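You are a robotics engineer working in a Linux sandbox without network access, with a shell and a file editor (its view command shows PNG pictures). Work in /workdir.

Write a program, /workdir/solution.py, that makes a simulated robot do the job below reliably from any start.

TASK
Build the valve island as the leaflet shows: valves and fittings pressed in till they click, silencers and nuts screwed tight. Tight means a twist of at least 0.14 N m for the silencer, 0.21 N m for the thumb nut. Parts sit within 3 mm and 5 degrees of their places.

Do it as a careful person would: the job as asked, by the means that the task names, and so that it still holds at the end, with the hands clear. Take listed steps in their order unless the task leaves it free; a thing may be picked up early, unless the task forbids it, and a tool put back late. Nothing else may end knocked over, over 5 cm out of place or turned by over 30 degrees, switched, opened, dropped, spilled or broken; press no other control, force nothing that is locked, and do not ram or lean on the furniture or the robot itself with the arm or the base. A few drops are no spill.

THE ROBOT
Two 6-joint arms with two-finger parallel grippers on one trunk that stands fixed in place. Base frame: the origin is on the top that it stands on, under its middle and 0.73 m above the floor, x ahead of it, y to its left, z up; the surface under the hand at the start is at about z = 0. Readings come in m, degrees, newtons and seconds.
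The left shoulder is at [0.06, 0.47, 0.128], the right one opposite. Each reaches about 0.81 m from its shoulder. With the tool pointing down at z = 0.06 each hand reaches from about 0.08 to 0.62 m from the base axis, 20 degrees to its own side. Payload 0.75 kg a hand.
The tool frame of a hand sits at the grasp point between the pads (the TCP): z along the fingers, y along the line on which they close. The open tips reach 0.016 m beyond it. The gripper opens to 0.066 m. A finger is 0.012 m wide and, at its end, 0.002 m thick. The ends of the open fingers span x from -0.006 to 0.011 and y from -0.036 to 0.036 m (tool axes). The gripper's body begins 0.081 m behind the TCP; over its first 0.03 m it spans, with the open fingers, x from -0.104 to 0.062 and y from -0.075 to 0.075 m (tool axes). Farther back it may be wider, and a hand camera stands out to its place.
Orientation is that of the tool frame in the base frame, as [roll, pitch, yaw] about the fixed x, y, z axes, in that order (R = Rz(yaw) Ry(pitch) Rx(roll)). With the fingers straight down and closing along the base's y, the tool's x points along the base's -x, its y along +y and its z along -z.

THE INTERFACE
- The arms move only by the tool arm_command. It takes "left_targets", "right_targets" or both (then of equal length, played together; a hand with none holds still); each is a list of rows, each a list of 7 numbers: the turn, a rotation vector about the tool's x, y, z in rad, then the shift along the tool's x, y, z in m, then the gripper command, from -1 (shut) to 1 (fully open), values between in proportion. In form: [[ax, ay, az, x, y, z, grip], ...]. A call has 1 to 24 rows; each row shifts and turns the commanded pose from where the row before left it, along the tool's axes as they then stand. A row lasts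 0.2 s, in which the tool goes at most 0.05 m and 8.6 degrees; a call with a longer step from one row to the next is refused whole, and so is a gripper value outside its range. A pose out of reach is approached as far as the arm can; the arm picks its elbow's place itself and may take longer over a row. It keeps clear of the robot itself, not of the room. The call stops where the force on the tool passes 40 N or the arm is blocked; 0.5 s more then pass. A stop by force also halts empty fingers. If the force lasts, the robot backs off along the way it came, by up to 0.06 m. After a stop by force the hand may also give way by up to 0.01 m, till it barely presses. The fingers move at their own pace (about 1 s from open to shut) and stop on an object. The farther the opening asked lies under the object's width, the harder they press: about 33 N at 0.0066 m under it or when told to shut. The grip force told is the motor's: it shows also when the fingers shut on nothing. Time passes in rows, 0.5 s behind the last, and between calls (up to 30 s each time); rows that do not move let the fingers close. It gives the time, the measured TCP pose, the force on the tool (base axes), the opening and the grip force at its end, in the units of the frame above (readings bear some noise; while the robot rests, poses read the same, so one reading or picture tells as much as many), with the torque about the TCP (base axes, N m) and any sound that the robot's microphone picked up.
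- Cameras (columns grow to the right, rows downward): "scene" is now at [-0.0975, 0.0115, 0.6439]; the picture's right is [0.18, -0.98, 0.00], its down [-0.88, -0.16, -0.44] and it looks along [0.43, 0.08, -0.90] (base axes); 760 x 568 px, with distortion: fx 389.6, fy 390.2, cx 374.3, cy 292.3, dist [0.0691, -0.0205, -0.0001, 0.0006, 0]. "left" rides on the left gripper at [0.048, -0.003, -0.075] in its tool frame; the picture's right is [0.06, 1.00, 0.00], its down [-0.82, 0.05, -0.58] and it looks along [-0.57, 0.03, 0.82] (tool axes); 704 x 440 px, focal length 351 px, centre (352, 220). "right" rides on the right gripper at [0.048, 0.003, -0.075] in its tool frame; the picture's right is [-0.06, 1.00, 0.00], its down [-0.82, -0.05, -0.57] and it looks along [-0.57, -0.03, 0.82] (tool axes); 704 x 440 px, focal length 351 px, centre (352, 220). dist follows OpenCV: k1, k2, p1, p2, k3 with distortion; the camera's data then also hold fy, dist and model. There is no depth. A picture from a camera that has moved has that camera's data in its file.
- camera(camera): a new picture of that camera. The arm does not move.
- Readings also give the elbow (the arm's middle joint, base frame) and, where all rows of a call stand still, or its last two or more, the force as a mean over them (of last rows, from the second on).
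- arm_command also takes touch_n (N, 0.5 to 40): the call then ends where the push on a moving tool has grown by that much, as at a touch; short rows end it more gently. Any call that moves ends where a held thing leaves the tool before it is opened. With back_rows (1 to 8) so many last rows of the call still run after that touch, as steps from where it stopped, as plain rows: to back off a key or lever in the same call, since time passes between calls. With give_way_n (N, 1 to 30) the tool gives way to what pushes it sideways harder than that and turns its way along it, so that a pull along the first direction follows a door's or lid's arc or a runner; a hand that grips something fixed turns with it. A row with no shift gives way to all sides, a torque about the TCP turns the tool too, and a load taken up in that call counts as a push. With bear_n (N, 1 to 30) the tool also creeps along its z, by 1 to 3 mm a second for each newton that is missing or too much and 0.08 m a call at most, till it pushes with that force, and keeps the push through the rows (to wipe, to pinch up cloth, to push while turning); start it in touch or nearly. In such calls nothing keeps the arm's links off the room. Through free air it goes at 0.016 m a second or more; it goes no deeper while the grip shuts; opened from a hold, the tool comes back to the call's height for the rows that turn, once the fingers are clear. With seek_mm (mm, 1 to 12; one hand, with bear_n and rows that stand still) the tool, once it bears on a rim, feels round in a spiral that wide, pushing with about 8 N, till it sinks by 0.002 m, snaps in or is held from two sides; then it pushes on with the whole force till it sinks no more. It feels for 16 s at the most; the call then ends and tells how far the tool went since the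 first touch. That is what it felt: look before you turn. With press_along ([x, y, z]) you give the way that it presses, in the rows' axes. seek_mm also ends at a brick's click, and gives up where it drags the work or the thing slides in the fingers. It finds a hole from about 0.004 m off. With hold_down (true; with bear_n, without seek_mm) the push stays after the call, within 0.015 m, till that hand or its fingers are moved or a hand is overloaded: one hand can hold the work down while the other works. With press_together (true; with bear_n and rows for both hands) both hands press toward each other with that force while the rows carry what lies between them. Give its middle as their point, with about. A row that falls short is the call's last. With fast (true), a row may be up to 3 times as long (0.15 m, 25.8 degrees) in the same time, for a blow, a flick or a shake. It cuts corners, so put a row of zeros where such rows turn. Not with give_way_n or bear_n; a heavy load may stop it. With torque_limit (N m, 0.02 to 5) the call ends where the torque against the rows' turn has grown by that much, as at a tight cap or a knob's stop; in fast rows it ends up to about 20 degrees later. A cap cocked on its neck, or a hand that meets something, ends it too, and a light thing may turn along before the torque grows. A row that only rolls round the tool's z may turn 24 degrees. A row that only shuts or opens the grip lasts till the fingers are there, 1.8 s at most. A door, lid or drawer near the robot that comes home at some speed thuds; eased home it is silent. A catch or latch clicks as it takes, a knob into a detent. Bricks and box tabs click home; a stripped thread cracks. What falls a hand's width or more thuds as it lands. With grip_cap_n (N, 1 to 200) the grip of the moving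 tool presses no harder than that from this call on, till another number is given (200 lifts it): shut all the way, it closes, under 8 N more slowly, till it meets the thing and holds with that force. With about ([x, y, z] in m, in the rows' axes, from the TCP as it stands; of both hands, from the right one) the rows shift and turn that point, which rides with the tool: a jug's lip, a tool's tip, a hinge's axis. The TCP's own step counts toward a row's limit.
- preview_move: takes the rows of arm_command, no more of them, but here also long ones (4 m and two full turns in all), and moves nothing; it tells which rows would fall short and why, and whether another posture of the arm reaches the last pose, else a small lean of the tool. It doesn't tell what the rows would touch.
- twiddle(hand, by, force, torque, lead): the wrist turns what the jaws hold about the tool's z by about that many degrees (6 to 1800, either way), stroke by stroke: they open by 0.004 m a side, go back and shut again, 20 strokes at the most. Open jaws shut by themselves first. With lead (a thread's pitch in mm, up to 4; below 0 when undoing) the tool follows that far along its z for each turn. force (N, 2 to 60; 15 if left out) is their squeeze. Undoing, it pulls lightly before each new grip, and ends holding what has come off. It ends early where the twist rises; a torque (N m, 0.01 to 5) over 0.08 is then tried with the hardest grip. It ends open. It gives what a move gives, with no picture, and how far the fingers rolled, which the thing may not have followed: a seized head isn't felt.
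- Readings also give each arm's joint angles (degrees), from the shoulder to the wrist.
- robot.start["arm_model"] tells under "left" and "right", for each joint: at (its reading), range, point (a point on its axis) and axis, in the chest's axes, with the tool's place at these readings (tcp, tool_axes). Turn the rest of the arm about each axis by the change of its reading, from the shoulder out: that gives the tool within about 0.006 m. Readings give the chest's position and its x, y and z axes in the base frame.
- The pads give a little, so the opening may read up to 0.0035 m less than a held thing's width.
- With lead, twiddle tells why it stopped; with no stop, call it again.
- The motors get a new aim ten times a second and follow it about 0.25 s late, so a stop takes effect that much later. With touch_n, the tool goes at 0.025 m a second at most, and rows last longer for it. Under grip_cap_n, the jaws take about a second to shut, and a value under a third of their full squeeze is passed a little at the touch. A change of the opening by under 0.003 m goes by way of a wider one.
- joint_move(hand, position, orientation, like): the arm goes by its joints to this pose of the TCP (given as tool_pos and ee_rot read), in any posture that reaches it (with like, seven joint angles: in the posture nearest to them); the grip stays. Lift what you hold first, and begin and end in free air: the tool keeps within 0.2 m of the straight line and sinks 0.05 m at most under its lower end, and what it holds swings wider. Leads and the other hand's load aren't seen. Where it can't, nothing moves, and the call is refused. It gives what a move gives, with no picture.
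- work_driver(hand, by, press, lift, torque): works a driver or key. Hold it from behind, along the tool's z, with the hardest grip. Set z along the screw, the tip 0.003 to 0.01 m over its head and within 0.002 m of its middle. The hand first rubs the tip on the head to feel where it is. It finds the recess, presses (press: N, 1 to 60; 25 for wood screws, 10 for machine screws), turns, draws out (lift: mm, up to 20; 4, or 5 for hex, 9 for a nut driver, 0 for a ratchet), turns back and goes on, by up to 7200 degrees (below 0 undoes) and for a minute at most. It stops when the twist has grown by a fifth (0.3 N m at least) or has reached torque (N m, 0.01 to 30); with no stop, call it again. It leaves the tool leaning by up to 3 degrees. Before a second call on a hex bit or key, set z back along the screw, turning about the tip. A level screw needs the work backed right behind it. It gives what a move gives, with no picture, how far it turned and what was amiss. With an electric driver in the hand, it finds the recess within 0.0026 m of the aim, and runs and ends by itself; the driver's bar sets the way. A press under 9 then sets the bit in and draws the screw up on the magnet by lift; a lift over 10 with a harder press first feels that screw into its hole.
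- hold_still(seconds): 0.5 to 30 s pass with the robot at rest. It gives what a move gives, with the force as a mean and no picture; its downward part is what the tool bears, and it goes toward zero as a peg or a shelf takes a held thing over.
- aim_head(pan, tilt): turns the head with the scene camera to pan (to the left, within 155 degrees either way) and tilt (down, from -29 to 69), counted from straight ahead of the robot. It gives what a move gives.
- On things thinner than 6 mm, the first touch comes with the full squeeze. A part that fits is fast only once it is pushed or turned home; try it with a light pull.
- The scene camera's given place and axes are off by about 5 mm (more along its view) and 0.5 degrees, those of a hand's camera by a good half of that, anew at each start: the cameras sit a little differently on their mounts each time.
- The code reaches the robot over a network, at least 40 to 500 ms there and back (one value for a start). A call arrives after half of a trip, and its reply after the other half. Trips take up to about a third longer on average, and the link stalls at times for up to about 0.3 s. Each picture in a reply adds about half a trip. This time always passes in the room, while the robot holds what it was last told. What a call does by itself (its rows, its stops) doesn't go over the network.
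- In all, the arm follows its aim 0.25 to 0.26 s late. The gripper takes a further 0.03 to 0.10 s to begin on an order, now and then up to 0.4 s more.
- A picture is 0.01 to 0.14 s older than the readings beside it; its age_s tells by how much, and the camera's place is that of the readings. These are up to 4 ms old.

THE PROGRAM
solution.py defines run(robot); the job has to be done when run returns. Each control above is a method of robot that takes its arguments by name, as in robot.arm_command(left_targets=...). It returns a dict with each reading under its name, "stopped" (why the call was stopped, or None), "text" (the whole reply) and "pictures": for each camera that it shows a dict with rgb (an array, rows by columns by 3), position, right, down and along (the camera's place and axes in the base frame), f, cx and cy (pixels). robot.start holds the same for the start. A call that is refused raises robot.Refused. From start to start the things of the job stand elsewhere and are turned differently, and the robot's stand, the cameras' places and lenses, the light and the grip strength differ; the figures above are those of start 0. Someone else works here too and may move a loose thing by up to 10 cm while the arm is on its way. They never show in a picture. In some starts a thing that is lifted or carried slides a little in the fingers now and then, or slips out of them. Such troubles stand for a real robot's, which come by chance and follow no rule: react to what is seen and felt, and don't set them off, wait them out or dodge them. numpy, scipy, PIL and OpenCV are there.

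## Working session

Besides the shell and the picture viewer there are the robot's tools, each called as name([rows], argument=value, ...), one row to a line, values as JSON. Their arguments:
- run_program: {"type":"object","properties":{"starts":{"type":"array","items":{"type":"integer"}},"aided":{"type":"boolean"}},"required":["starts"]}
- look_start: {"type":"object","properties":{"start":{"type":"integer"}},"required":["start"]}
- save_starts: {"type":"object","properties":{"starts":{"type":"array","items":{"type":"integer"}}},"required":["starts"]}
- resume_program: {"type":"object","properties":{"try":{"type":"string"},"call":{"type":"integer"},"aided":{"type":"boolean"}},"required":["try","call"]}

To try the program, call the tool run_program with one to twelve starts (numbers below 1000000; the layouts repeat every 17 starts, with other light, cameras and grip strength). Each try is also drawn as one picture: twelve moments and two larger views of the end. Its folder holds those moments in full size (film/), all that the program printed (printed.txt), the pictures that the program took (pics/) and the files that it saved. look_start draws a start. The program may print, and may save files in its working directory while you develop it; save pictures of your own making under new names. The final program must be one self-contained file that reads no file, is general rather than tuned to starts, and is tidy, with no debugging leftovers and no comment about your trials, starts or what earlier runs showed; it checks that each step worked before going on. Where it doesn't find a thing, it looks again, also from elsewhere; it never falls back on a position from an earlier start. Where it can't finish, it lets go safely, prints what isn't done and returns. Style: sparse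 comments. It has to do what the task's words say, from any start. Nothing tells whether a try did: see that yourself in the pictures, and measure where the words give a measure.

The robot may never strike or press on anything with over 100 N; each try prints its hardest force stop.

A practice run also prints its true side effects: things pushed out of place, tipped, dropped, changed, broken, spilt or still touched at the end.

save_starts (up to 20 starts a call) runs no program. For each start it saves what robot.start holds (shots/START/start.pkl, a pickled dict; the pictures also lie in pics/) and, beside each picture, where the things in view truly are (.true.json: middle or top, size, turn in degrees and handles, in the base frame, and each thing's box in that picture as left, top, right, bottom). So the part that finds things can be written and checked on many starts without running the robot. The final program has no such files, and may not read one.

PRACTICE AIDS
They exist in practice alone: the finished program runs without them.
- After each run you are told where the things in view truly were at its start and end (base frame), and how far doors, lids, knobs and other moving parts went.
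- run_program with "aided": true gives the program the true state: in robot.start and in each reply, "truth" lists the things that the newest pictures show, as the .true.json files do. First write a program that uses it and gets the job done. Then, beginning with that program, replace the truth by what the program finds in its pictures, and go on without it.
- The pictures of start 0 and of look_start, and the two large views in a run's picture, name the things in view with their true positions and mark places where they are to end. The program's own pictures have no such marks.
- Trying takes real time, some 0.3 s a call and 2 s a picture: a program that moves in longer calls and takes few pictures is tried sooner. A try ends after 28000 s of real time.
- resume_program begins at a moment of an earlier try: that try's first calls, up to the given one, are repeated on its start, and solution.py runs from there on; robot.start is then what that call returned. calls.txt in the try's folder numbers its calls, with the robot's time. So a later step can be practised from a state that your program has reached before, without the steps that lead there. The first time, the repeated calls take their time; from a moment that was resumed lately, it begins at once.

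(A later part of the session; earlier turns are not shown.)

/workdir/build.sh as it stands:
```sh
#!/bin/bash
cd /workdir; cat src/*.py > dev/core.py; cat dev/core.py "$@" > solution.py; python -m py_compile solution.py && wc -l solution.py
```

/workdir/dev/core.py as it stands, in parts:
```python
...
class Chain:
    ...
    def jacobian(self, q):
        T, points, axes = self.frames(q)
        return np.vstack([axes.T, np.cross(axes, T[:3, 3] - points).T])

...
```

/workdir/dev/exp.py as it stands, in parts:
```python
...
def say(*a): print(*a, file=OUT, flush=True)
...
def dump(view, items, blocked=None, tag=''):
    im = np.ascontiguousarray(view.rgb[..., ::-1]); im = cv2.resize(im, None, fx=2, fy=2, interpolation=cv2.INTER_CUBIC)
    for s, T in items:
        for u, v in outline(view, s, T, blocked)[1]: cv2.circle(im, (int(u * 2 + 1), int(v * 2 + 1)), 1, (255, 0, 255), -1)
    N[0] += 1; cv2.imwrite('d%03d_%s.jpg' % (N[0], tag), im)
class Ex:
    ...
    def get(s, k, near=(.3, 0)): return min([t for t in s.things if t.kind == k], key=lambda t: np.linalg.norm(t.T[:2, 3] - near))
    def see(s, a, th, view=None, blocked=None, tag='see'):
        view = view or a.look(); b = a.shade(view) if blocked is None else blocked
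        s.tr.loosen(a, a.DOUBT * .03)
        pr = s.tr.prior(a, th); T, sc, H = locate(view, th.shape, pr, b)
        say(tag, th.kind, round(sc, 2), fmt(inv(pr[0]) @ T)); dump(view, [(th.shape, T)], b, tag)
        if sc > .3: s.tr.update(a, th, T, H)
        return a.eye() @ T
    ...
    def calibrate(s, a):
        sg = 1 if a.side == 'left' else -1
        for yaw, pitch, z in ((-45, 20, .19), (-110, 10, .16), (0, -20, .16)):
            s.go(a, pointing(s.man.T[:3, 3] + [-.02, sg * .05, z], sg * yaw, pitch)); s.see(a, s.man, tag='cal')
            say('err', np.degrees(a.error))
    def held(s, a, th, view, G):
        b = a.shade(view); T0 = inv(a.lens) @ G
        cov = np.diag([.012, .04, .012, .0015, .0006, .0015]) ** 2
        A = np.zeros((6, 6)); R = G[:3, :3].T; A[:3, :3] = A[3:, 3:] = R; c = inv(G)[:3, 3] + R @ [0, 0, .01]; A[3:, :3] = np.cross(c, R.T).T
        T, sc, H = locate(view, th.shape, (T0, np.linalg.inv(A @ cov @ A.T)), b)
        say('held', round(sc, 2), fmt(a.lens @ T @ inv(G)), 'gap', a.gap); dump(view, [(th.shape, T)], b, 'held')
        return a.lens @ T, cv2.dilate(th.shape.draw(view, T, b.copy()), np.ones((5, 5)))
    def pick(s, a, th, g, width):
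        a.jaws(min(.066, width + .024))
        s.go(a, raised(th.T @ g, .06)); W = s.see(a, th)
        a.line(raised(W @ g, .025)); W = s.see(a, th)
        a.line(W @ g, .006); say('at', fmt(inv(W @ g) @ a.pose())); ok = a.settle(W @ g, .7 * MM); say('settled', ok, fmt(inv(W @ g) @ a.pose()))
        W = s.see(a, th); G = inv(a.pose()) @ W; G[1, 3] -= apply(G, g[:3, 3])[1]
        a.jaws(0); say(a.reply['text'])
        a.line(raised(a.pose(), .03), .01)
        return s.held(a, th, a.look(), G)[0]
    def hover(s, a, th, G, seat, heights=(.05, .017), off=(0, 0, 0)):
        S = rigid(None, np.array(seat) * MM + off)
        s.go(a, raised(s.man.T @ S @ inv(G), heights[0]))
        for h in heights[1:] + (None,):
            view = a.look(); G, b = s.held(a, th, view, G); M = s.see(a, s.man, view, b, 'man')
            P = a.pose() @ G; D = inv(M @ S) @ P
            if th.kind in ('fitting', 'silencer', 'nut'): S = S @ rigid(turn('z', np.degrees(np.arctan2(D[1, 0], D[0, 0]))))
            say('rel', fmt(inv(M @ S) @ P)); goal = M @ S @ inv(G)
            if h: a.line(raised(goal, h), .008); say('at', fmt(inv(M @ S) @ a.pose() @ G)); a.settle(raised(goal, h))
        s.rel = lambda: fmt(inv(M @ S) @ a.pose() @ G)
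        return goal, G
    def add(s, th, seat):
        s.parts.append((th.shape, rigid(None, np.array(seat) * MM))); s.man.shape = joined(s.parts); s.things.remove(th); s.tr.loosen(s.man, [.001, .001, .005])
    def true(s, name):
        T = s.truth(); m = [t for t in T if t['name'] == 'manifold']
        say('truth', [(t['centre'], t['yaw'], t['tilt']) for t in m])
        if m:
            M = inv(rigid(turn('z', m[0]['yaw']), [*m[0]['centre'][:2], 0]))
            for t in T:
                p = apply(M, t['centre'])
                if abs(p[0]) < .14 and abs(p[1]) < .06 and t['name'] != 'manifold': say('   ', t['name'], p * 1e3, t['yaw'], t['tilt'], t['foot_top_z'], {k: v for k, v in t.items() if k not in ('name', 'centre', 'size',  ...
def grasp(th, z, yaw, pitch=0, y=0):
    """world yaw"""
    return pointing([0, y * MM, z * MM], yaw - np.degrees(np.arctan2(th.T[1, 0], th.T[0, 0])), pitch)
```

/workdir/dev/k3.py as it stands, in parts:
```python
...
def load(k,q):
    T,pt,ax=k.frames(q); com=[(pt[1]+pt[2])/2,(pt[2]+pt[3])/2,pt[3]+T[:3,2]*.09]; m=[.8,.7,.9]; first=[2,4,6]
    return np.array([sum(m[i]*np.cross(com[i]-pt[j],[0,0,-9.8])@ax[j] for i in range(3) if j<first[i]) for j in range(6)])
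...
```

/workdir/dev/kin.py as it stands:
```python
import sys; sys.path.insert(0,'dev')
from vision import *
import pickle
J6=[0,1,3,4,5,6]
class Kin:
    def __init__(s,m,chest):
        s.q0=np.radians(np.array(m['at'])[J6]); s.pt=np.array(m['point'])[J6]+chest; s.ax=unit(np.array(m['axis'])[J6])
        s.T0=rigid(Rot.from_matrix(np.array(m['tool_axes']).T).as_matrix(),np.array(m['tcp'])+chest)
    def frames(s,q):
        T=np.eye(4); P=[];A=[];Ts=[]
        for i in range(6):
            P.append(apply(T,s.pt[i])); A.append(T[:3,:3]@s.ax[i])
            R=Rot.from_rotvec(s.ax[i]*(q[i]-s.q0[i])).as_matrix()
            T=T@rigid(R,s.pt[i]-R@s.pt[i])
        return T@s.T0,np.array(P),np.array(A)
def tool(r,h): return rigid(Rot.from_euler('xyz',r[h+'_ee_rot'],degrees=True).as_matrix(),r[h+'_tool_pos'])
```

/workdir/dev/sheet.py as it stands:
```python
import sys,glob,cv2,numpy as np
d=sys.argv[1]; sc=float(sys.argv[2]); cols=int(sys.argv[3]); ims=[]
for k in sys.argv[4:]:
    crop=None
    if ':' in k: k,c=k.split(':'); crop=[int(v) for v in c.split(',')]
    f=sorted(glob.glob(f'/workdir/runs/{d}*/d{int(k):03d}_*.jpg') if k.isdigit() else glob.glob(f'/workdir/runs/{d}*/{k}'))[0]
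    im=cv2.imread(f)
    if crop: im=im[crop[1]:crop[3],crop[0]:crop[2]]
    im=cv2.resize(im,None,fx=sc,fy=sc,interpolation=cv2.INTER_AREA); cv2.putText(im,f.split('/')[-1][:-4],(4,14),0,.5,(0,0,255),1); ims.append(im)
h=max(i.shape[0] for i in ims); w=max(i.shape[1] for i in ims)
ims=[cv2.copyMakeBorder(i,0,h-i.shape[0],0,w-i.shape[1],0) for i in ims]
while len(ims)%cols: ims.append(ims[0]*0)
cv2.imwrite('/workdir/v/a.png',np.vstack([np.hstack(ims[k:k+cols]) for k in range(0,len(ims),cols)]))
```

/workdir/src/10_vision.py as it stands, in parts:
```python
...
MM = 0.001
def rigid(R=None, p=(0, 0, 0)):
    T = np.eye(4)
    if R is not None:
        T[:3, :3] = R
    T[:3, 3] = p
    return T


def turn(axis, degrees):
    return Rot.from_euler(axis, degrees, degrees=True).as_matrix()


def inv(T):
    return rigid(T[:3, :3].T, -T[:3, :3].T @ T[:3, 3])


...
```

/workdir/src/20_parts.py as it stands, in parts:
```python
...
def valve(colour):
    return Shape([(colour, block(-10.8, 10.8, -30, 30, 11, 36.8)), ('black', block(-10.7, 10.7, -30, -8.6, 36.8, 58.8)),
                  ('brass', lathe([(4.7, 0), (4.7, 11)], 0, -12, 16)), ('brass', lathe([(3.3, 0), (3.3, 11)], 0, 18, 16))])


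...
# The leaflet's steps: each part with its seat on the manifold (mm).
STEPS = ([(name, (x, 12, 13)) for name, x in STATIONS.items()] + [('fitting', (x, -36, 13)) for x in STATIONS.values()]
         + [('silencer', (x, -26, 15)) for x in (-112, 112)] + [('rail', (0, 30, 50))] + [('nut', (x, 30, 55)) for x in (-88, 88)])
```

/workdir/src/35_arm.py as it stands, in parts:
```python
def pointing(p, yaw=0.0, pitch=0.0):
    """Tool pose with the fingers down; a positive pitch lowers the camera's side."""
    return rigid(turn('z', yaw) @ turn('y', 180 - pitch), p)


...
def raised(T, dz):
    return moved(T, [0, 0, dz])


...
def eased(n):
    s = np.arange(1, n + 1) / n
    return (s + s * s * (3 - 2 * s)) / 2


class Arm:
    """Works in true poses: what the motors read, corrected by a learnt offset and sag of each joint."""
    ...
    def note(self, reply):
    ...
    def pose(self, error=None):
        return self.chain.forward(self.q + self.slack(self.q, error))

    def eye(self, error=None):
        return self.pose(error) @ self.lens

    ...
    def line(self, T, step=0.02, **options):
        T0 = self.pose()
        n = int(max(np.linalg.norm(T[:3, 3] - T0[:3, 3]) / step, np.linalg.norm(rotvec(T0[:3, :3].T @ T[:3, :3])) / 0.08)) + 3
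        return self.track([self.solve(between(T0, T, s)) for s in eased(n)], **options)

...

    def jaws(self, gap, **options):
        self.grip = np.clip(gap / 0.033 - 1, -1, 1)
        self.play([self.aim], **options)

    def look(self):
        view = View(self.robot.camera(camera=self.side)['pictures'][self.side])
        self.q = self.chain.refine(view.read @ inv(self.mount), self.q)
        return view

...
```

```bash
cd /workdir; python dev/k3.py 2>&1 | head -14; sed -i 's/0, -12, 16/0, -15, 16/; s/lathe(\[(3.3, 0), (3.3, 11)\], 0, 18, 16)/lathe([(3, 0), (3, 11)], 0, 15, 16)/; s/(name, (x, 12, 13))/(name, (x, 15, 13))/' src/20_parts.py; grep -n "15, 16\|15, 13" src/20_parts.py
```

```text
0 kp,bias [29.85 -0.02] res 0.247 max tau 0.69
1 kp,bias [-19.68   0.43] res 0.783 max tau 2.0
2 kp,bias [158.58   0.41] res 1.424 max tau 2.93
3 kp,bias [18.25  0.01] res 0.132 max tau 0.32
4 kp,bias [-97.62   0.18] res 1.557 max tau 2.57
5 kp,bias [11.01 -0.  ] res 0.035 max tau 0.11
9 right 12 off [-0.7  -1.39 -2.86  3.45 -2.36  2.32] cam [ 0.2  -0.12  0.03] [0.48 1.27 0.98] sag deg/Nm [-0.    1.19  0.83] rms [0.2  0.19 0.1  0.9  0.58 1.07]
9 left 14 off [ 0.35  0.81  0.17  0.4   1.6  -1.04] cam [-0.11  0.11 -0.01] [ 1.   -2.4  -2.25] sag deg/Nm [-0.07 -0.22 -0.05] rms [0.24 0.22 0.09 0.26 0.31 0.29]
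26 right 12 off [-0.72 -1.57 -2.17  3.43 -2.37  2.65] cam [0.22 0.04 0.03] [-2.31  0.29  9.36] sag deg/Nm [0.02 1.03 0.64] rms [0.19 0.17 0.11 0.56 0.5  0.73]
26 left 14 off [ 0.38  0.89  0.15  0.46  1.61 -0.8 ] cam [-0.02  0.17 -0.01] [-0.21 -0.13  0.36] sag deg/Nm [-0.08 -0.21 -0.21] rms [0.25 0.23 0.09 0.3  0.28 0.28]
43 right 12 off [-0.72 -1.97  0.03  3.53 -2.35  1.98] cam [ 0.22 -0.03  0.02] [ 6.66  0.4  -3.07] sag deg/Nm [0.11 0.42 0.06] rms [0.15 0.11 0.13 0.34 0.44 0.21]
43 left 14 off [ 0.39  0.87  0.54  0.41  1.7  -1.16] cam [-0.11  0.2  -0.02] [2.02 0.67 3.16] sag deg/Nm [-0.07 -0.34 -0.18] rms [0.23 0.17 0.06 0.28 0.26 0.22]
[0.   6.73 3.62 0.   0.   0.  ]
9:                  ('brass', lathe([(4.7, 0), (4.7, 11)], 0, -15, 16)), ('brass', lathe([(3, 0), (3, 11)], 0, 15, 16))])
35:STEPS = ([(name, (x, 15, 13)) for name, x in STATIONS.items()] + [('fitting', (x, -36, 13)) for x in STATIONS.values()]
```

```bash
cd /workdir; python - <<'E'
s=open('src/35_arm.py').read()
s=s.replace("    DOUBT =","    STIFF = np.array([43, 265, 227, 10.4, 37, 10.4])\n    DOUBT =")
s=s.replace("    def jaws(self","""    def push(self, force, rows=6, sway=0.0):
        \"\"\"Leans on what the hand touches with this force, however the joints give.\"\"\"
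        J = self.chain.jacobian(self.q)[3:]
        torque = J.T @ force
        end = self.q + torque / self.STIFF + self.STICK * np.tanh(torque / 0.3)
        aims = list(self.aim + eased(rows)[:, None] * (end - self.aim))
        if sway:
            aims += [end + J.T @ (sway * np.sin(np.pi * s) * np.array([np.cos(13 * s), np.sin(13 * s), 0])) / self.STIFF for s in np.linspace(0, 1, 18)]
        return self.play(aims)

    def jaws(self""")
open('src/35_arm.py','w').write(s)
s=open('dev/exp.py').read()
s=s.replace("a.jaws(0); say(a.reply['text'])","a.jaws(0)").replace("heights=(.05, .017)","heights=(.05, .02)")
s+='''
def brief(a): return [l for l in a.reply['text'].split('\\n') if not l.startswith(('left_', 'right_', 'chest', 'head', 'time', 'left joints', 'right joints'))], a.force, a.reply[a.side + '_torque']
CALLS = []
_play = Arm.play
def play(self, aims, **o):
    q0, a0 = self.q.copy(), self.aim.copy(); r = _play(self, aims, **o); CALLS.append((self.side, q0, a0, np.array(aims), self.q.copy(), self.force, self.reply[self.side + '_torque'])); return r
Arm.play = play
'''
open('dev/exp.py','w').write(s)
E
cat > dev/e1.py <<'E'
def insert(x, a, th, G, seat, off, depth=11):
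    goal, G = x.hover(a, th, G, seat, off=np.array(off) * MM, heights=(depth * MM + .04, depth * MM + .01))
    for h in (depth + 5, depth + 1.5):
        a.line(raised(goal, h * MM), .003); say(h, x.rel())
    a.line(raised(goal, (depth - 8) * MM), .002); say('down', x.rel(), brief(a))
    return goal, G
def finish(x, a, th, G, seat, w):
    a.push([0, 0, -1]); x.held(a, th, a.look(), G)
    a.jaws(w); say(brief(a)); a.line(raised(a.pose(), .05), .01); x.add(th, seat); x.see(a, x.man); x.true('')
def run(robot):
    x = Ex(robot); say(os.getcwd())
    try:
        if x.man.T[1, 3] > 0:
            a = x.arms['left']; x.calibrate(a)
            for kind, seat, off in (('kick', (-48, 15, 13), (0, 0, 0)), ('lift', (-16, 15, 13), (0, 2, 0)), ('belt', (16, 15, 13), (2.5, 0, 0))):
                th = x.get(kind); g = pointing([0, .010, .043], 90 + (0 if kind != 'belt' else 0), 0)
                G = x.pick(a, th, g, .022); goal, G = insert(x, a, th, G, seat, off)
                for f, sw in ((5, 0), (5, 2), (10, 0), (15, 0), (20, 0), (25, 0)):
                    a.push([0, 0, -f], sway=sw); say(f, sw, x.rel(), brief(a))
                finish(x, a, th, G, seat, .028)
            th = x.get('rail'); g = pointing([.010, 0, .03], 0, 0); seat = (0, 30, 50)
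            G = x.pick(a, th, g, .012); goal, G = insert(x, a, th, G, seat, (0, 0, 0), 26)
            a.line(raised(goal, 0), .004); say('down', x.rel(), brief(a))
            for f, sw in ((5, 0), (5, 2)):
                a.push([0, 0, -f], sway=sw); say(f, sw, x.rel(), brief(a))
            finish(x, a, th, G, seat, .02)
        else:
            a = x.arms['right']; x.calibrate(a)
            for seat, off in (((48, -36, 13), (0, 0, 0)), ((16, -36, 13), (0, 2.5, 0))):
                th = x.get('fitting', (.2, -.3)); G = x.pick(a, th, grasp(th, 31, 180), .015)
                G0 = G; th.T = np.eye(4); G = G @ rigid(turn('z', np.degrees(np.arctan2(*(inv(G)[[1, 0], 0]))) + 90))
                goal, G = insert(x, a, th, G, seat, off)
                for f, sw in ((5, 0), (5, 2), (10, 0), (15, 0), (20, 0), (25, 0)):
                    a.push([0, 0, -f], sway=sw); say(f, sw, x.rel(), brief(a))
                finish(x, a, th, G, seat, .022)
            for kind, seat, z, depth, tq in (('silencer', (112, -26, 15), 29, 9, .18), ('nut', (88, 30, 55), 33, 21, .26)):
                th = x.get(kind, (.3, -.3)); G = x.pick(a, th, grasp(th, z, 180), .027)
                G = G @ rigid(turn('z', np.degrees(np.arctan2(*(inv(G)[[1, 0], 0]))) + 90))
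                goal, G = insert(x, a, th, G, seat, (0, 0, 0), depth)
                for f, sw in ((4, 0), (4, 1.5)):
                    a.push([0, 0, -f], sway=sw); say(f, sw, x.rel(), brief(a))
                x.true('')
                for i in range(3):
                    a.note(robot.twiddle(hand=a.side, by=360 if i == 0 else 1200, lead=1.5, torque=tq)); say('tw', x.rel(), brief(a), a.gap); x.true('')
                    dump(a.look(), [], None, 'tw')
                a.aim = a.q.copy(); a.grip = a.gap / .033 - 1
                a.line(raised(a.pose(), .05), .01); x.add(th, seat); x.see(a, x.man); x.true('')
    finally:
        pickle.dump(CALLS, open('calls.pkl', 'wb'))
E
./build.sh dev/exp.py dev/e1.py
```

```text
733 solution.py
```

run_program(starts=[15,13], aided=true)

```text
start 15: the program ran to its end; ended at 291 s after 170 calls; force stops 1, the hardest at 40 N; side effects: none; picture: runs/010_start15/film.png
truly, at the start (base frame, m): manifold middle [0.323, 0.105, 0.038], turned -95.0 degrees; clamp rail middle [0.036, 0.257, 0.015], turned -8.0 degrees; kick valve middle [0.221, 0.182, 0.03], turned -178.0 degrees; lift valve middle [0.203, 0.402, 0.03], turned -41.0 degrees; belt valve middle [0.458, 0.197, 0.03], turned 124.0 degrees; tape valve middle [0.437, 0.096, 0.03], turned 117.0 degrees; tube fitting middle [0.466, -0.294, 0.016], turned 64.0 degrees; tube fitting middle [0.193, 0.093, 0.016], turned 150.0 degrees; tube fitting middle [0.266, -0.145, 0.016], turned -15.0 degrees; tube fitting middle [0.34, -0.309, 0.016], turned 108.0 degrees; silencer middle [0.308, -0.147, 0.026], turned -46.0 degrees; silencer middle [0.462, -0.118, 0.026], turned 107.0 degrees; thumb nut middle [0.206, -0.053, 0.014],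 turned 13.0 degrees; thumb nut middle [0.534, -0.129, 0.014], turned -29.0 degrees; fittings rack middle [0.39, -0.19, 0.01], turned -90.0 degrees; leaflet middle [0.62, 0.155, 0.133], turned -91.0 degrees
truly, at the end (base frame, m): manifold middle [0.323, 0.105, 0.038], turned -95.0 degrees; clamp rail middle [0.353, 0.101, 0.074], turned -95.0 degrees; kick valve middle [0.341, 0.153, 0.043], turned -95.0 degrees; lift valve middle [0.336, 0.121, 0.053], turned -79.0 degrees; belt valve middle [0.316, 0.042, 0.035], turned 46.0 degrees; tape valve middle [0.437, 0.096, 0.03], turned 117.0 degrees; tube fitting middle [0.466, -0.294, 0.016], turned 64.0 degrees; tube fitting middle [0.193, 0.093, 0.016], turned 150.0 degrees; tube fitting middle [0.266, -0.145, 0.016], turned -15.0 degrees; tube fitting middle [0.34, -0.309, 0.016], turned 108.0 degrees; silencer middle [0.308, -0.147, 0.026], turned -46.0 degrees; silencer middle [0.462, -0.118, 0.026], turned 107.0 degrees; thumb nut middle [0.206, -0.053, 0.014], turned 13.0 degrees; thumb nut middle [0.534, -0.129, 0.014], turned -29.0 degrees; leaflet middle [0.62, 0.155, 0.133], turned -91.0 degrees; fittings rack middle [0.39, -0.19, 0.01], turned -90.0 degrees

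start 13: the program ran to its end; ended at 761 s after 175 calls; force stops 0; side effects: none; picture: runs/010_start13/film.png
truly, at the start (base frame, m): manifold middle [0.258, -0.053, 0.038], turned -86.0 degrees; clamp rail middle [0.223, 0.328, 0.015], turned 84.0 degrees; kick valve middle [0.181, 0.17, 0.03], turned -97.0 degrees; lift valve middle [0.461, 0.172, 0.03], turned 56.0 degrees; belt valve middle [0.42, 0.27, 0.03], turned -7.0 degrees; tape valve middle [0.426, -0.033, 0.03], turned 34.0 degrees; tube fitting middle [0.408, -0.218, 0.016], turned 102.0 degrees; tube fitting middle [0.44, -0.153, 0.016], turned 71.0 degrees; tube fitting middle [0.176, -0.324, 0.016], turned -173.0 degrees; tube fitting middle [0.155, -0.264, 0.016], turned 130.0 degrees; silencer middle [0.123, -0.308, 0.026], turned 95.0 degrees; silencer middle [0.274, -0.333, 0.026], turned 17.0 degrees; thumb nut middle [0.157, -0.031, 0.014], turned -4.0 degrees; thumb nut middle [0.431, -0.421, 0.014], turned -26.0 degrees; fittings rack middle [0.34, -0.34, 0.01], turned -90.0 degrees; valve rack middle [0.34, 0.23, 0.01], turned -90.0 degrees
truly, at the end (base frame, m): manifold middle [0.257, -0.053, 0.038], turned -87.0 degrees; clamp rail middle [0.223, 0.328, 0.015], turned 84.0 degrees; kick valve middle [0.181, 0.17, 0.03], turned -97.0 degrees; lift valve middle [0.461, 0.172, 0.03], turned 56.0 degrees; belt valve middle [0.42, 0.27, 0.03], turned -7.0 degrees; tape valve middle [0.426, -0.033, 0.03], turned 34.0 degrees; tube fitting middle [0.408, -0.218, 0.016], turned 102.0 degrees; tube fitting middle [0.44, -0.153, 0.016], turned 71.0 degrees; tube fitting middle [0.224, -0.103, 0.029], turned 13.0 degrees; tube fitting middle [0.222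, -0.071, 0.029], turned -49.0 degrees; silencer middle [0.123, -0.308, 0.026], turned 95.0 degrees; silencer middle [0.238, -0.167, 0.042], turned 167.0 degrees; thumb nut middle [0.157, -0.031, 0.014], turned -4.0 degrees; thumb nut middle [0.294, -0.139, 0.074], turned -138.0 degrees; fittings rack middle [0.34, -0.34, 0.01], turned -90.0 degrees; leaflet middle [0.616, -0.101, 0.133], turned -95.0 degrees
```

```bash
cd /workdir; cat runs/010_start15/out.txt | grep -v "^see\|^cal\|^err" | cut -c1-300;  cat runs/010_start13/out.txt | grep -v "^see\|^cal\|^err"| cut -c1-500
```

```text
/workdir/runs/010_start15
at [ 0.22  0.07  0.03 -0.78 -0.12  0.6 ]
settled True [-0.08 -0.03 -0.07  0.06 -0.38  0.43]
held 0.62 [-0.23 -0.2   0.02 -0.85 -0.24  0.06] gap 0.0213
held 0.63 [-0.03 -3.11  0.07  0.74  0.32  0.51] gap 0.0211
man manifold 0.61 [ 0.03 -0.06  0.08  0.09  1.39  0.17]
rel [ 3.12  0.48 -0.17 -1.12  0.91 49.01]
at [-0.08 -0.26 -0.05 -0.62 -1.24 20.97]
held 0.68 [ 0.05 -0.05  0.05  0.01 -0.04  0.  ] gap 0.0211
man manifold 0.58 [ 0.08  0.08  0.02  0.01  0.31 -0.05]
rel [-0.12  0.    0.15  0.02 -0.14 21.15]
16 [-0.04  0.01  0.19  0.31  0.46 15.15]
12.5 [-0.03 -0.09 -0.1   0.47  0.19 12.66]
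down [ 0.18  0.12 -0.18 -0.14 -0.67  8.31] ([], array([-1.1,  1.5, 15.7]), [0.31, 0.53, -0.07])
5 0 [ 0.18  0.23 -0.07 -0.07 -1.14  4.43] ([], array([-0.2, -0.4, 11.7]), [0.16, 0.18, 0.01])
5 2 [ 0.18  0.34 -0.06 -0.15 -1.21 -0.16] (['heard: snap'], array([ 2.6, -0.9, 12.4]), [0.09, 0.17, -0.09])
10 0 [ 0.28  0.34 -0.06 -0.16 -1.13 -0.28] ([], array([-2.2,  2.8, 21.1]), [0.04, 0.4, -0.13])
15 0 [ 0.38  0.24 -0.05 -0.09 -1.05 -0.41] ([], array([-1.5,  1.2, 25.9]), [0.02, 0.45, -0.08])
20 0 [ 0.49  0.14 -0.14 -0.13 -0.98 -0.53] ([], array([ 0.2,  0.9, 33.4]), [0.09, 0.48, -0.08])
25 0 [ 0.59  0.04 -0.13 -0.05 -1.   -0.66] ([], array([ 1.2, -1.2, 36.8]), [0.15, 0.35, -0.01])
held 0.7 [-0.01  0.95  0.15 -0.34  0.07  0.13] gap 0.0211
([], array([-0.5,  0.7, -0.9]), [-0.04, 0.05, 0.0])
truth [([0.323, 0.105, 0.038], -95.0, 0)]
    kick valve [-48.39  13.84  43.  ] -95.0 0 [0.013, 0.072] {}
at [ 0.08 -0.01  0.43 -0.36  0.33 -9.35]
settled False [-0.24  0.08 -0.2  -0.47 -0.6  -4.92]
held 0.67 [-0.58  0.52 -0.35  0.48 -0.08 -0.28] gap 0.0211
held 0.6 [-0.3  -0.13  0.2  -0.1  -0.02  0.04] gap 0.0211
man manifold 0.6 [-0.22  0.09 -0.12 -0.02  0.29 -0.13]
rel [ 0.47  0.36 -0.38  1.1  -0.17 48.87]
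at [ 0.18  0.04  0.14  0.21 -0.11 22.32]
held 0.55 [-0.02 -0.9  -0.3  -0.03 -0.09  0.76] gap 0.0211
man manifold 0.53 [-0.09  0.05 -0.1   0.23  0.2   0.13]
rel [ 0.94  0.04  0.44  0.38  0.33 21.57]
16 [ 0.2  -0.45  0.29  0.91  0.65 16.13]
12.5 [-0.09  0.24 -0.19 -1.73 -0.05 10.22]
down [ 0.11  0.15  0.02 -1.24  0.26  9.87] ([], array([-2.1,  5.1,  9.8]), [0.23, 0.13, -0.04])
5 0 [ 0.01  0.15  0.11 -1.14  0.48 10.1 ] ([], array([-0.4,  1.1, 16.7]), [0.29, 0.09, 0.06])
5 2 [-0.29 -0.15  0.31 -0.51  0.25  9.89] ([], array([-1.3,  0.9, 15.5]), [0.16, 0.2, 0.12])
10 0 [-0.29 -0.25  0.31 -0.43  0.35  9.89] ([], array([-0.1,  0.2, 20.5]), [0.18, 0.16, -0.01])
15 0 [-0.4  -0.35  0.41 -0.31  0.27  9.82] ([], array([-0.2,  0.2, 25.6]), [0.26, 0.21, 0.02])
20 0 [-0.29 -0.55  0.41 -0.05  0.48  9.2 ] ([], array([ 1.4, -1.2, 29.6]), [0.29, 0.24, 0.02])
25 0 [-0.39 -0.65  0.62  0.    0.19  8.43] ([], array([ 0.4,  0.8, 32.1]), [0.14, 0.26, -0.02])
held 0.59 [-0.33 -0.02  0.09 -0.22 -0.02 -0.96] gap 0.0211
([], array([ 1.3, -1. , -0.1]), [-0.03, 0.04, -0.03])
truth [([0.323, 0.105, 0.038], -95.0, 0)]
    kick valve [-48.39  13.84  43.  ] -95.0 0 [0.013, 0.072] {}
    lift valve [-16.6   17.62  54.  ] -95.0 0 [0.024, 0.083] {}
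at [-0.22  0.    0.23 -1.07  0.65  2.18]
settled False [-0.03 -0.1   0.14 -0.04  0.16 -1.42]
held 0.05 [-0.05  1.61  0.1  -0.06 -0.24 -0.77] gap 0.0205
held 0.13 [-0.65  1.99 -0.68  1.08 -1.3   1.7 ] gap 0.02
man manifold 0.33 [-0.42 -0.01  0.1   0.35 -0.4  -0.95]
rel [-1.7   0.21  1.02  3.29 -3.51 54.54]
at [ 0.36 -0.04 -0.29  0.02  2.07 27.21]
held 0.18 [0.51 1.13 0.4  1.17 1.2  0.65] gap 0.02
man manifold 0.33 [-0.2  -0.42 -0.1   0.1   0.21 -0.59]
rel [-0.68 -0.8   0.02  0.49  0.71 26.55]
16 [ 0.15 -0.77  0.58  1.17  2.21 23.48]
12.5 [ 0.15 -0.47  0.32  0.56  1.92 18.49]
down [ 0.57 -0.16  0.4  -1.05  3.85  6.7 ] (['stops so far: 1, the hardest at 40 N'], array([ 3.1, -0.1,  8.5]), [0.06, 0.15, -0.11])
5 0 [-0.72  0.74  0.61 -5.88 -1.39 -4.16] (['stops so far: 1, the hardest at 40 N'], array([0.9, 0. , 2.8]), [0.05, 0.03, -0.04])
5 2 [ -2.91   1.56  -0.01  -5.19 -15.93 -18.24] (['stops so far: 1, the hardest at 40 N'], array([-1.5, -0.9,  3. ]), [-0.02, 0.12, 0.0])
10 0 [ -3.22   1.35   0.27  -4.93 -16.08 -18.34] (['stops so far: 1, the hardest at 40 N'], array([ 3.1, -1.5, 19.3]), [0.17, 0.17, -0.06])
15 0 [ -3.42   1.04   0.44  -4.72 -16.15 -18.37] (['stops so far: 1, the hardest at 40 N'], array([ 3. , -0.9, 23.8]), [0.12, 0.16, -0.11])
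20 0 [ -3.82   0.53   0.9   -4.35 -16.39 -18.33] (['stops so far: 1, the hardest at 40 N'], array([ 4.5, -2.7, 27.9]), [-0.01, 0.12, -0.06])
25 0 [ -4.33   0.21   1.28  -4.35 -16.74 -18.15] (['stops so far: 1, the hardest at 40 N'], array([ 4.7, -3. , 34.3]), [0.15, 0.35, -0.11])
held 0.2 [ 0.56 -0.84  1.39 -2.24  1.8  -1.  ] gap 0.0
(['stops so far: 1, the hardest at 40 N'], array([ 1.2, -3.2,  0.9]), [0.07, 0.09, 0.06])
truth [([0.323, 0.105, 0.038], -95.0, 0)]
    kick valve [-49.39  13.75  43.  ] -95.0 2 [0.013, 0.073] {}
    lift valve [-24.26   1.89  54.  ] -89.0 25 [0.014, 0.094] {}
    belt valve [63.37 -1.48 35.  ] 44.0 90 [0.024, 0.046] {}
at [ 0.17  0.13  0.09 -0.23 -1.07 -0.62]
settled True [ 0.07  0.12  0.09 -0.09 -0.08  0.67]
held 0.76 [-0.03  0.19  0.14  0.06  0.05  0.11] gap 0.0113
held 0.73 [-0.01  0.01  0.03  0.15  0.02  0.1 ] gap 0.0113
man manifold 0.32 [-0.2   0.21 -0.07 -1.11 -2.57  0.56]
rel [-0.14  0.04 -0.28 -0.78  2.46 65.39]
at [ 0.25 -0.17 -0.12 -0.8   2.34 36.36]
held 0.74 [ 0.01  0.05  0.03 -0.1  -0.01  0.03] gap 0.0113
man manifold 0.31 [-0.08  0.    0.15 -0.39 -0.49 -0.05]
rel [-0.07  0.32 -0.21 -0.22  0.02 36.46]
31 [-0.15 -0.09 -0.08  0.79 -0.85 29.81]
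27.5 [-0.05 -0.19  0.03  0.76  0.09 29.39]
down [ 0.56 -0.08 -0.12  0.73  0.6  18.35] (['stops so far: 1, the hardest at 40 N'], array([0.2, 0.2, 1.7]), [0.05, 0.03, -0.07])
down [ 0.67 -0.88 -0.27  2.66  1.89 10.01] (['stops so far: 1, the hardest at 40 N'], array([ 0.4, -2.7, 10.5]), [0.29, 0.03, 0.14])
5 0 [ 0.48 -0.99 -0.26  3.46  1.46  7.62] (['stops so far: 1, the hardest at 40 N'], array([-0.2,  0. , 13.1]), [-0.27, -0.08, 0.0])
5 2 [ 0.08 -1.08 -0.06  3.42  0.21  5.84] (['stops so far: 1, the hardest at 40 N'], array([ 1.7, -3.3, 15.8]), [0.24, 0.21, 0.03])
held 0.49 [ 0.61  3.37 -0.29  0.77 -0.08  3.66] gap 0.0113
(['stops so far: 1, the hardest at 40 N'], array([-1.8,  1.2, -0.2]), [-0.1, 0.02, -0.05])
truth [([0.323, 0.105, 0.038], -95.0, 0)]
    clamp rail [ 1.37 30.23 74.  ] -95.0 6 [0.049, 0.099] {}
    kick valve [-49.39  13.75  43.  ] -95.0 2 [0.013, 0.073] {}
    lift valve [-17.07  11.56  53.  ] -79.0 6 [0.022, 0.084] {}
    belt valve [63.37 -1.48 35.  ] 46.0 90 [0.024, 0.046] {}
/workdir/runs/010_start13
at [-0.2  -0.11  0.35 -0.07  0.66 -1.3 ]
settled True [-0.2  -0.11  0.35 -0.07  0.66 -1.3 ]
held 0.74 [-0.4  -0.52  0.    0.53 -0.1  -0.08] gap 0.0136
held 0.72 [-0.09 -0.12 -0.    0.11 -0.07 -0.08] gap 0.0136
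man manifold 0.7 [ 0.29 -0.09  0.15 -0.07  0.37  1.01]
rel [-0.18 -0.01 -0.    0.96 -1.26 51.13]
at [ 0.22  0.1   0.08 -0.15  0.55 21.32]
held 0.66 [-0.02  0.14 -0.    0.16  0.02 -0.39] gap 0.0136
man manifold 0.68 [ 0.11 -0.03  0.07 -0.28 -0.39  0.46]
rel [ 0.05  0.01 -0.    0.18  0.34 21.46]
16 [-0.12 -0.05 -0.13 -0.06  0.22 15.24]
12.5 [ 0.08 -0.05  0.08  0.16  0.69 12.27]
down [0.08 0.06 0.09 0.15 0.15 4.51] ([], array([1. , 0.2, 6.3]), [-0.12, 0.02, 0.09])
5 0 [ 0.08  0.26 -0.    0.41 -0.19  3.13] ([], array([ 0. , -0.6,  7.4]), [0.09, -0.12, 0.01])
5 2 [-0.12  0.57 -0.41 -0.12 -0.07  1.22] ([], array([ 1.7,  2.3, 10.1]), [0.01, 0.1, -0.1])
10 0 [-0.12  0.47 -0.4   0.13 -0.   -1.66] (['heard: snap'], array([0.9, 2.1, 9.8]), [0.02, 0.02, 0.07])
15 0 [-0.02  0.47 -0.4   0.06  0.54 -4.65] ([], array([ 2.1,  2.5, 16.4]), [-0.03, -0.05, 0.01])
20 0 [ 0.08  0.57 -0.39  0.    0.59 -5.04] ([], array([-0.1,  0.2, 25.9]), [0.03, 0.04, 0.05])
25 0 [ 0.08  0.67 -0.4  -0.05  0.59 -5.04] ([], array([ 0.6,  1.2, 30.2]), [-0.17, -0.01, 0.02])
held 0.54 [ 0.01 -0.44  0.   -0.67  0.03 -2.31] gap 0.0136
([], array([-0.4, -1.5, -0.7]), [0.08, 0.01, -0.01])
truth [([0.258, -0.053, 0.038], -86.0, 0)]
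    tube fitting [ 48.64 -35.48  29.  ] 13.0 0 [0.013, 0.044] {}
at [-0.02 -0.12 -0.79 -0.48  0.19 -0.26]
settled True [ 0.2  -0.03  0.11 -0.2  -0.12  0.92]
held 0.76 [ 0.14 -0.21  0.    0.19 -0.08 -0.18] gap 0.0136
held 0.67 [ 0.07  0.04 -0.   -0.01  0.05  0.16] gap 0.0136
man manifold 0.69 [ 0.17 -0.1  -0.02  0.11  0.78 -0.38]
rel [-0.04 -0.13 -0.   -0.31 -0.79 50.  ]
at [-0.04 -0.03  0.03 -0.27 -0.14 20.7 ]
held 0.69 [ 0.04  0.01  0.    0.15 -0.01 -0.34] gap 0.0136
man manifold 0.68 [ 0.13 -0.    0.01 -0.18 -0.01  0.  ]
rel [-0.04 -0.18 -0.    0.01 -0.25 20.87]
16 [-0.08 -0.12 -0.05  0.07 -0.16 15.66]
12.5 [-0.08 -0.12 -0.04  0.76 -0.32 12.88]
down [ 0.02  0.19 -0.03  0.29 -0.5   4.32] ([], array([-1.3, -1. ,  5.8]), [-0.16, 0.08, -0.05])
5 0 [ 0.12  0.19 -0.03  0.58 -0.48  3.04] ([], array([-3. , -3.2,  7.4]), [0.13, 0.0, -0.02])
5 2 [ 0.22  0.19  0.08  0.16 -0.61  1.64] ([], array([-2. , -1.6,  8.3]), [0.09, 0.01, -0.06])
10 0 [ 0.21  0.09  0.18  0.22 -0.52 -1.85] (['heard: snap'], array([-0.6,  2.3, 11.1]), [0.01, 0.04, 0.02])
15 0 [ 0.21  0.09  0.28  0.15 -1.33 -3.14] ([], array([ 0. ,  2.2, 21.3]), [-0.25, 0.26, -0.06])
20 0 [ 0.21  0.09  0.28  0.15 -1.33 -3.14] ([], array([-2. , -2. , 26.4]), [-0.14, 0.23, -0.03])
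25 0 [ 0.31  0.1   0.28  0.15 -1.28 -3.13] ([], array([-0.5,  0.5, 32.7]), [-0.37, 0.32, -0.01])
held 0.57 [-0.11  0.68 -0.   -0.37 -0.01 -0.9 ] gap 0.0136
([], array([ 0.4, -0.4,  0.6]), [-0.07, -0.02, -0.01])
truth [([0.258, -0.053, 0.038], -86.0, 0)]
    tube fitting [ 48.64 -35.48  29.  ] 13.0 0 [0.013, 0.044] {}
    tube fitting [ 16.58 -35.24  29.  ] -48.0 1 [0.013, 0.044] {}
at [-0.34 -0.1   0.04 -0.7   1.29 -0.55]
settled False [ 0.15  0.3   0.15  1.25 -0.32 -0.55]
held 0.72 [ 0.24 -0.07  0.01 -0.3  -0.01  0.13] gap 0.0242
held 0.75 [ 0.04 -0.09 -0.02  0.05 -0.   -0.03] gap 0.0242
man manifold 0.6 [ 0.01  0.17  0.02  0.5  -0.67 -0.23]
rel [ 0.01 -0.48  0.   -1.04  0.42 48.4 ]
at [ 0.01  0.21  0.23  0.72  0.22 20.17]
held 0.75 [ 0.02  0.02 -0.02 -0.04 -0.    0.09] gap 0.0242
man manifold 0.6 [ 0.3  -0.08  0.03  0.33 -0.47 -0.12]
rel [-0.27  0.05  0.    0.52  0.36 18.33]
14 [-0.1  -0.43 -0.23  0.92 -0.25 13.18]
10.5 [ 0.1  -0.03 -0.23 -0.62  0.82  9.3 ]
down [ 0.1   0.16  0.27 -0.77  0.5   5.22] ([], array([ 0.2,  1.6, 11. ]), [-0.24, 0.07, -0.03])
4 0 [ 0.4   0.56  0.27 -0.88  0.63  5.05] ([], array([ 1.3,  1.3, 13. ]), [-0.19, -0.01, -0.02])
4 1.5 [ 0.51  0.96  0.17 -0.97  0.67  4.97] ([], array([-1.5, -1.4, 13.7]), [-0.11, 0.1, 0.1])
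truth [([0.258, -0.053, 0.038], -86.0, 0)]
    tube fitting [ 48.64 -35.48  29.  ] 13.0 0 [0.013, 0.044] {}
    tube fitting [ 16.58 -35.24  29.  ] -48.0 1 [0.013, 0.044] {}
    silencer [112.47 -25.91  46.  ] -158.0 0 [0.02, 0.071] {}
tw [  0.1   -1.01 -10.     0.29   2.57  -3.58] (['fingers rolled: 129.0', 'strokes: 5', 'stopped: the twist at the wrist rose to the torque asked for'], array([-0.9, -0.4,  0.6]), [-0.07, 0.0, 0.08]) 0.0657
truth [([0.258, -0.053, 0.038], -86.0, 0)]
    tube fitting [ 47.65 -35.41  29.  ] 13.0 0 [0.013, 0.044] {}
    tube fitting [ 15.58 -35.17  29.  ] -48.0 1 [0.013, 0.044] {}
    silencer [111.47 -25.84  45.  ] 38.0 0 [0.02, 0.071] {}
tw [-0.31  0.07 76.87 -5.17  0.07 -1.62] (['fingers rolled: 387.0', 'strokes: 7'], array([0.1, 1. , 2.2]), [0.01, -0.04, 0.05]) 0.066
truth [([0.258, -0.053, 0.038], -86.0, 0)]
    tube fitting [ 47.65 -35.41  29.  ] 13.0 0 [0.013, 0.044] {}
    tube fitting [ 15.51 -36.17  29.  ] -48.0 1 [0.013, 0.044] {}
    silencer [111.47 -25.84  44.  ] -42.0 0 [0.018, 0.069] {}
tw [   0.13   -1.93 -100.24   -3.2    -1.92   -2.81] (['fingers rolled: 432.0', 'strokes: 5', 'stopped: it turns too hard, or the strokes slip, at about 0.17 N m'], array([-0.7, -1.2,  0.8]), [-0.09, 0.01, 0.1]) 0.066
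truth [([0.258, -0.053, 0.038], -86.0, 0)]
    tube fitting [ 47.65 -35.41  29.  ] 13.0 0 [0.013, 0.044] {}
    tube fitting [ 15.51 -36.17  29.  ] -48.0 1 [0.013, 0.044] {}
    silencer [111.47 -25.84  42.  ] 167.0 0 [0.016, 0.067] {}
truth [([0.258, -0.053, 0.038], -86.0, 0)]
    tube fitting [ 47.65 -35.41  29.  ] 13.0 0 [0.013, 0.044] {}
    tube fitting [ 15.51 -36.17  29.  ] -48.0 1 [0.013, 0.044] {}
    silencer [111.47 -25.84  42.  ] 167.0 0 [0.016, 0.067] {}
at [-0.1   0.2   0.4  -0.26  0.52  0.23]
settled True [-0.1   0.2   0.4  -0.26  0.52  0.23]
held 0.52 [-0.01 -0.45  0.    1.36 -0.01 -1.11] gap 0.027
held 0.64 [ 0.05 -0.45  0.    0.17  0.02 -0.21] gap 0.027
man manifold 0.78 [-0.01  0.08 -0.31 -1.11  3.34  1.05]
rel [ 0.63 -0.56  0.    1.19 -3.07 58.89]
at [ 0.08 -0.02 -0.17 -0.21 -2.37 29.36]
held 0.65 [ 0.02 -0.13 -0.01  0.02 -0.02  0.01] gap 0.027
man manifold 0.79 [-0.2  -0.08 -0.05 -0.22  0.44  0.19]
rel [ 0.09  0.1  -0.    0.36  0.48 31.46]
26 [ 0.23  0.26 -0.12 -1.03 -0.09 26.05]
22.5 [-0.27 -0.24 -0.1   0.27 -1.12 22.58]
down [-0.07 -0.23 -0.08 -0.31  1.05 12.01] ([], array([-1.2, -0.6,  1.8]), [-0.04, 0.05, -0.11])
4 0 [ 0.03 -0.13  0.03 -0.19  0.89  8.33] ([], array([0. , 1.2, 1. ]), [0.02, -0.07, -0.12])
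4 1.5 [ 0.13  0.17  0.02 -0.26  0.83  7.04] ([], array([-0.4, -1. ,  5.9]), [0.07, -0.05, 0.02])
truth [([0.258, -0.053, 0.038], -86.0, 0)]
    tube fitting [ 47.58 -36.41  29.  ] 13.0 0 [0.013, 0.044] {}
    tube fitting [ 15.51 -36.17  29.  ] -48.0 1 [0.013, 0.044] {}
    silencer [111.47 -25.84  42.  ] 167.0 0 [0.016, 0.067] {}
    thumb nut [88.37 30.91 77.  ] 158.0 0 [0.064, 0.091] {}
tw [-0.87 -0.54 29.52  0.25 -1.36  4.67] (['fingers rolled: 108.0', 'strokes: 4', 'stopped: it turns too hard, or the strokes slip, at about 0.21 N m'], array([ 1. ,  1.1, -0.6]), [0.0, 0.07, -0.09]) 0.066
truth [([0.258, -0.053, 0.038], -86.0, 0)]
    tube fitting [ 47.58 -36.41  29.  ] 13.0 0 [0.013, 0.044] {}
    tube fitting [ 15.51 -36.17  29.  ] -48.0 1 [0.013, 0.044] {}
    silencer [111.47 -25.84  42.  ] 167.0 0 [0.016, 0.067] {}
    thumb nut [88.37 30.91 76.  ] -30.0 0 [0.063, 0.09] {}
tw [   0.28   -3.6  -102.27   -1.     -2.75   -2.37] (['fingers rolled: 670.0', 'strokes: 7'], array([-1.9, -3.5, -0.9]), [0.01, 0.06, 0.09]) 0.0657
truth [([0.257, -0.053, 0.038], -87.0, 0)]
    tube fitting [ 48.2  -35.57  29.  ] 13.0 0 [0.013, 0.044] {}
    tube fitting [ 16.14 -35.89  29.  ] -49.0 0 [0.013, 0.044] {}
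    silencer [112.85 -24.94  42.  ] 167.0 0 [0.016, 0.067] {}
    thumb nut [87.82 32.45 74.  ] -11.0 0 [0.06, 0.087] {}
tw [  -0.2    -3.91 -126.83   -0.93   -1.22  -21.39] (['fingers rolled: 129.0', 'strokes: 4'], array([-0.1,  0.3,  0.9]), [0.03, 0.01, 0.04]) 0.066
truth [([0.257, -0.053, 0.038], -87.0, 0)]
    tube fitting [ 48.2  -35.57  29.  ] 13.0 0 [0.013, 0.044] {}
    tube fitting [ 16.14 -35.89  29.  ] -49.0 0 [0.013, 0.044] {}
    silencer [112.85 -24.94  42.  ] 167.0 0 [0.016, 0.067] {}
    thumb nut [87.82 32.45 74.  ] -138.0 0 [0.06, 0.087] {}
truth [([0.257, -0.053, 0.038], -87.0, 0)]
    tube fitting [ 48.2  -35.57  29.  ] 13.0 0 [0.013, 0.044] {}
    tube fitting [ 16.14 -35.89  29.  ] -49.0 0 [0.013, 0.044] {}
    silencer [112.85 -24.94  42.  ] 167.0 0 [0.016, 0.067] {}
    thumb nut [87.82 32.45 74.  ] -138.0 0 [0.06, 0.087] {}
```

```bash
cd /workdir; ls runs/010_start15 | head -60 | tr '\n' ' '; python - <<'E'
import pickle,numpy as np
np.set_printoptions(precision=2,suppress=True,linewidth=200)
C=pickle.load(open('runs/010_start15/calls.pkl','rb'))
for i,(s,q0,a0,aims,q,f,t) in enumerate(C):
    if np.degrees(q[2])>140: print(i,len(aims),np.degrees(q),'dq',np.degrees(q-q0),'daim',np.degrees(aims[-1]-a0),'lag',np.degrees(aims[-1]-q),f)
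E
grep -n "see belt" runs/010_start15/out.txt; python dev/sheet.py 010_start15 .4 3 24 25 26 27 28 29
```

```text
calls.pkl calls.txt d001_cal.jpg d002_cal.jpg d003_cal.jpg d004_see.jpg d005_see.jpg d006_see.jpg d007_held.jpg d008_held.jpg d009_man.jpg d010_held.jpg d011_man.jpg d012_held.jpg d013_see.jpg d014_see.jpg d015_see.jpg d016_see.jpg d017_held.jpg d018_held.jpg d019_man.jpg d020_held.jpg d021_man.jpg d022_held.jpg d023_see.jpg d024_see.jpg d025_see.jpg d026_see.jpg d027_held.jpg d028_held.jpg d029_man.jpg d030_held.jpg d031_man.jpg d032_held.jpg d033_see.jpg d034_see.jpg d035_see.jpg d036_see.jpg d037_held.jpg d038_held.jpg d039_man.jpg d040_held.jpg d041_man.jpg d042_held.jpg d043_see.jpg film film.png out.txt pics printed.txt solution.py 36 5 [-22.48 -33.18 145.05   1.33  68.01 -71.07] dq [  1.37   4.51   9.87   0.17 -13.49   0.92] daim [  0.86   5.41   9.41   0.44 -13.1    1.1 ] lag [-0.23  0.35  0.04  0.4   0.24 -0.04] [-0.7 -1.5  1. ]
37 4 [-22.74 -29.63 149.78   1.17  59.7  -70.63] dq [-0.1   3.51  4.78 -0.27 -8.28  0.65] daim [-0.73  3.58  4.75 -0.41 -8.49  0.6 ] lag [-0.19  0.59  0.52 -0.12 -0.32  0.38] [ 0.5 -0.1  2.3]
38 7 [-22.66 -27.39 151.97   1.37  55.01 -70.14] dq [ 0.31  2.18  2.26  0.06 -4.72  0.79] daim [ 0.43  4.    3.24  0.48 -7.42 -0.16] lag [ 0.08  2.31  1.55  0.15 -2.88 -0.43] [ 0.4 -0.4  2.7]
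39 5 [-22.62 -27.42 152.03   1.37  54.97 -70.1 ] dq [ 0.04 -0.03  0.07  0.   -0.04  0.04] daim [-0.68  1.23  0.74  0.   -1.91 -0.88] lag [-0.44  1.81  1.17  0.13 -2.02 -0.7 ] [ 0.1 -0.8  1.8]
40 5 [-22.55 -26.66 152.07   1.38  54.17 -70.06] dq [ 0.07  0.77  0.03  0.01 -0.8   0.05] daim [-0.13  1.2   0.64  0.   -1.87 -0.45] lag [-0.5   1.04  1.16  0.12 -1.24 -0.74] [0.6 0.  2. ]
41 5 [-22.54 -26.68 152.13   1.38  54.13 -70.05] dq [ 0.01 -0.02  0.06  0.   -0.04  0.  ] daim [-0.19  0.66  0.62  0.   -1.31 -0.48] lag [-0.49  1.29  1.11  0.12 -1.43 -0.73] [-0.1 -0.5  2.7]
42 5 [-22.64 -26.64 152.17   1.39  54.06 -70.65] dq [-0.1   0.03  0.05  0.01 -0.07 -0.6 ] daim [-0.19  0.67  0.58  0.   -1.28 -0.49] lag [-0.39  1.25  1.08  0.11 -1.38 -0.13] [1.5 1.7 1.9]
43 5 [-22.79 -26.27 152.19   1.48  53.88 -70.86] dq [-0.15  0.37  0.01  0.09 -0.19 -0.21] daim [-0.12  0.65  0.55  0.   -1.23  0.  ] lag [-0.27  0.89  1.08  0.02 -1.21  0.08] [0.  0.4 0.8]
44 5 [-22.78 -26.13 152.18   1.41  53.87 -70.91] dq [ 0.01  0.14 -0.   -0.07 -0.01 -0.05] daim [-0.04  0.39  0.54 -0.21 -1.1   0.  ] lag [-0.33  0.85  1.09 -0.12 -1.25  0.13] [-1.3  2.3  1.7]
45 1 [-23.07 -26.1  152.19   1.76  53.74 -71.51] dq [-0.22 -0.01  0.09  0.21 -0.16 -0.49] daim [0. 0. 0. 0. 0. 0.] lag [-0.01  0.58  0.54 -0.47 -0.04  0.73] [-0.8  2.1  4.4]
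46 6 [-22.96 -31.56 148.25   1.63  61.97 -71.59] dq [ 0.11 -5.45 -3.94 -0.13  8.23 -0.09] daim [ 0.   -5.63 -4.93  0.32  8.56 -0.47] lag [-0.11  0.4  -0.44 -0.02  0.29  0.35] [-1.  -0.4 -4.5]
103 4 [-94.79 -15.32 141.92   1.32  52.81 -85.68] dq [ 0.31  4.84  3.5  -0.29 -8.74  0.95] daim [ 0.26  4.47  3.86 -0.23 -9.16  0.63] lag [ 0.3   0.19  0.88 -0.1  -0.6  -0.04] [0.1 0.  1.6]
104 7 [-94.76 -11.53 144.53   1.4   45.92 -85.92] dq [ 0.06  3.75  2.61  0.14 -6.8  -0.2 ] daim [-0.68  3.79  2.76  0.53 -6.89 -1.08] lag [-0.44  0.56  0.65  0.32 -0.16 -0.61] [ 1.3 -0.4  2.7]
105 5 [-94.79 -11.43 144.76   1.42  45.68 -85.97] dq [-0.03  0.11  0.23  0.02 -0.24 -0.05] daim [-0.12  0.    0.11  0.13  0.   -0.27] lag [-0.36  0.44  0.37  0.24  0.09 -0.44] [ 0.9 -1.   1.7]
106 1 [-95.26 -11.43 144.88   2.14  45.55 -87.03] dq [-0.41  0.02  0.14  0.73 -0.17 -1.04] daim [0. 0. 0. 0. 0. 0.] lag [ 0.17  0.45  0.26 -0.57  0.22  0.82] [ 1.8 -1.2  4. ]
107 6 [-95.23 -16.81 142.17   2.11  52.93 -87.15] dq [ 0.03 -5.38 -2.71 -0.03  7.38 -0.12] daim [ 0.   -5.82 -3.69  0.37  7.67 -0.5 ] lag [ 0.14  0.01 -0.72 -0.17  0.51  0.43] [-0.6 -0.2 -4.5]
63:see belt 0.68 [-0.34  0.04  0.03  2.4   0.12  0.92]
64:see belt 0.67 [-0.27  0.06  0.04  0.17  0.21  1.04]
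67:see belt 0.67 [-0.49  0.03  0.07  0.03  0.37 -0.4 ]
```

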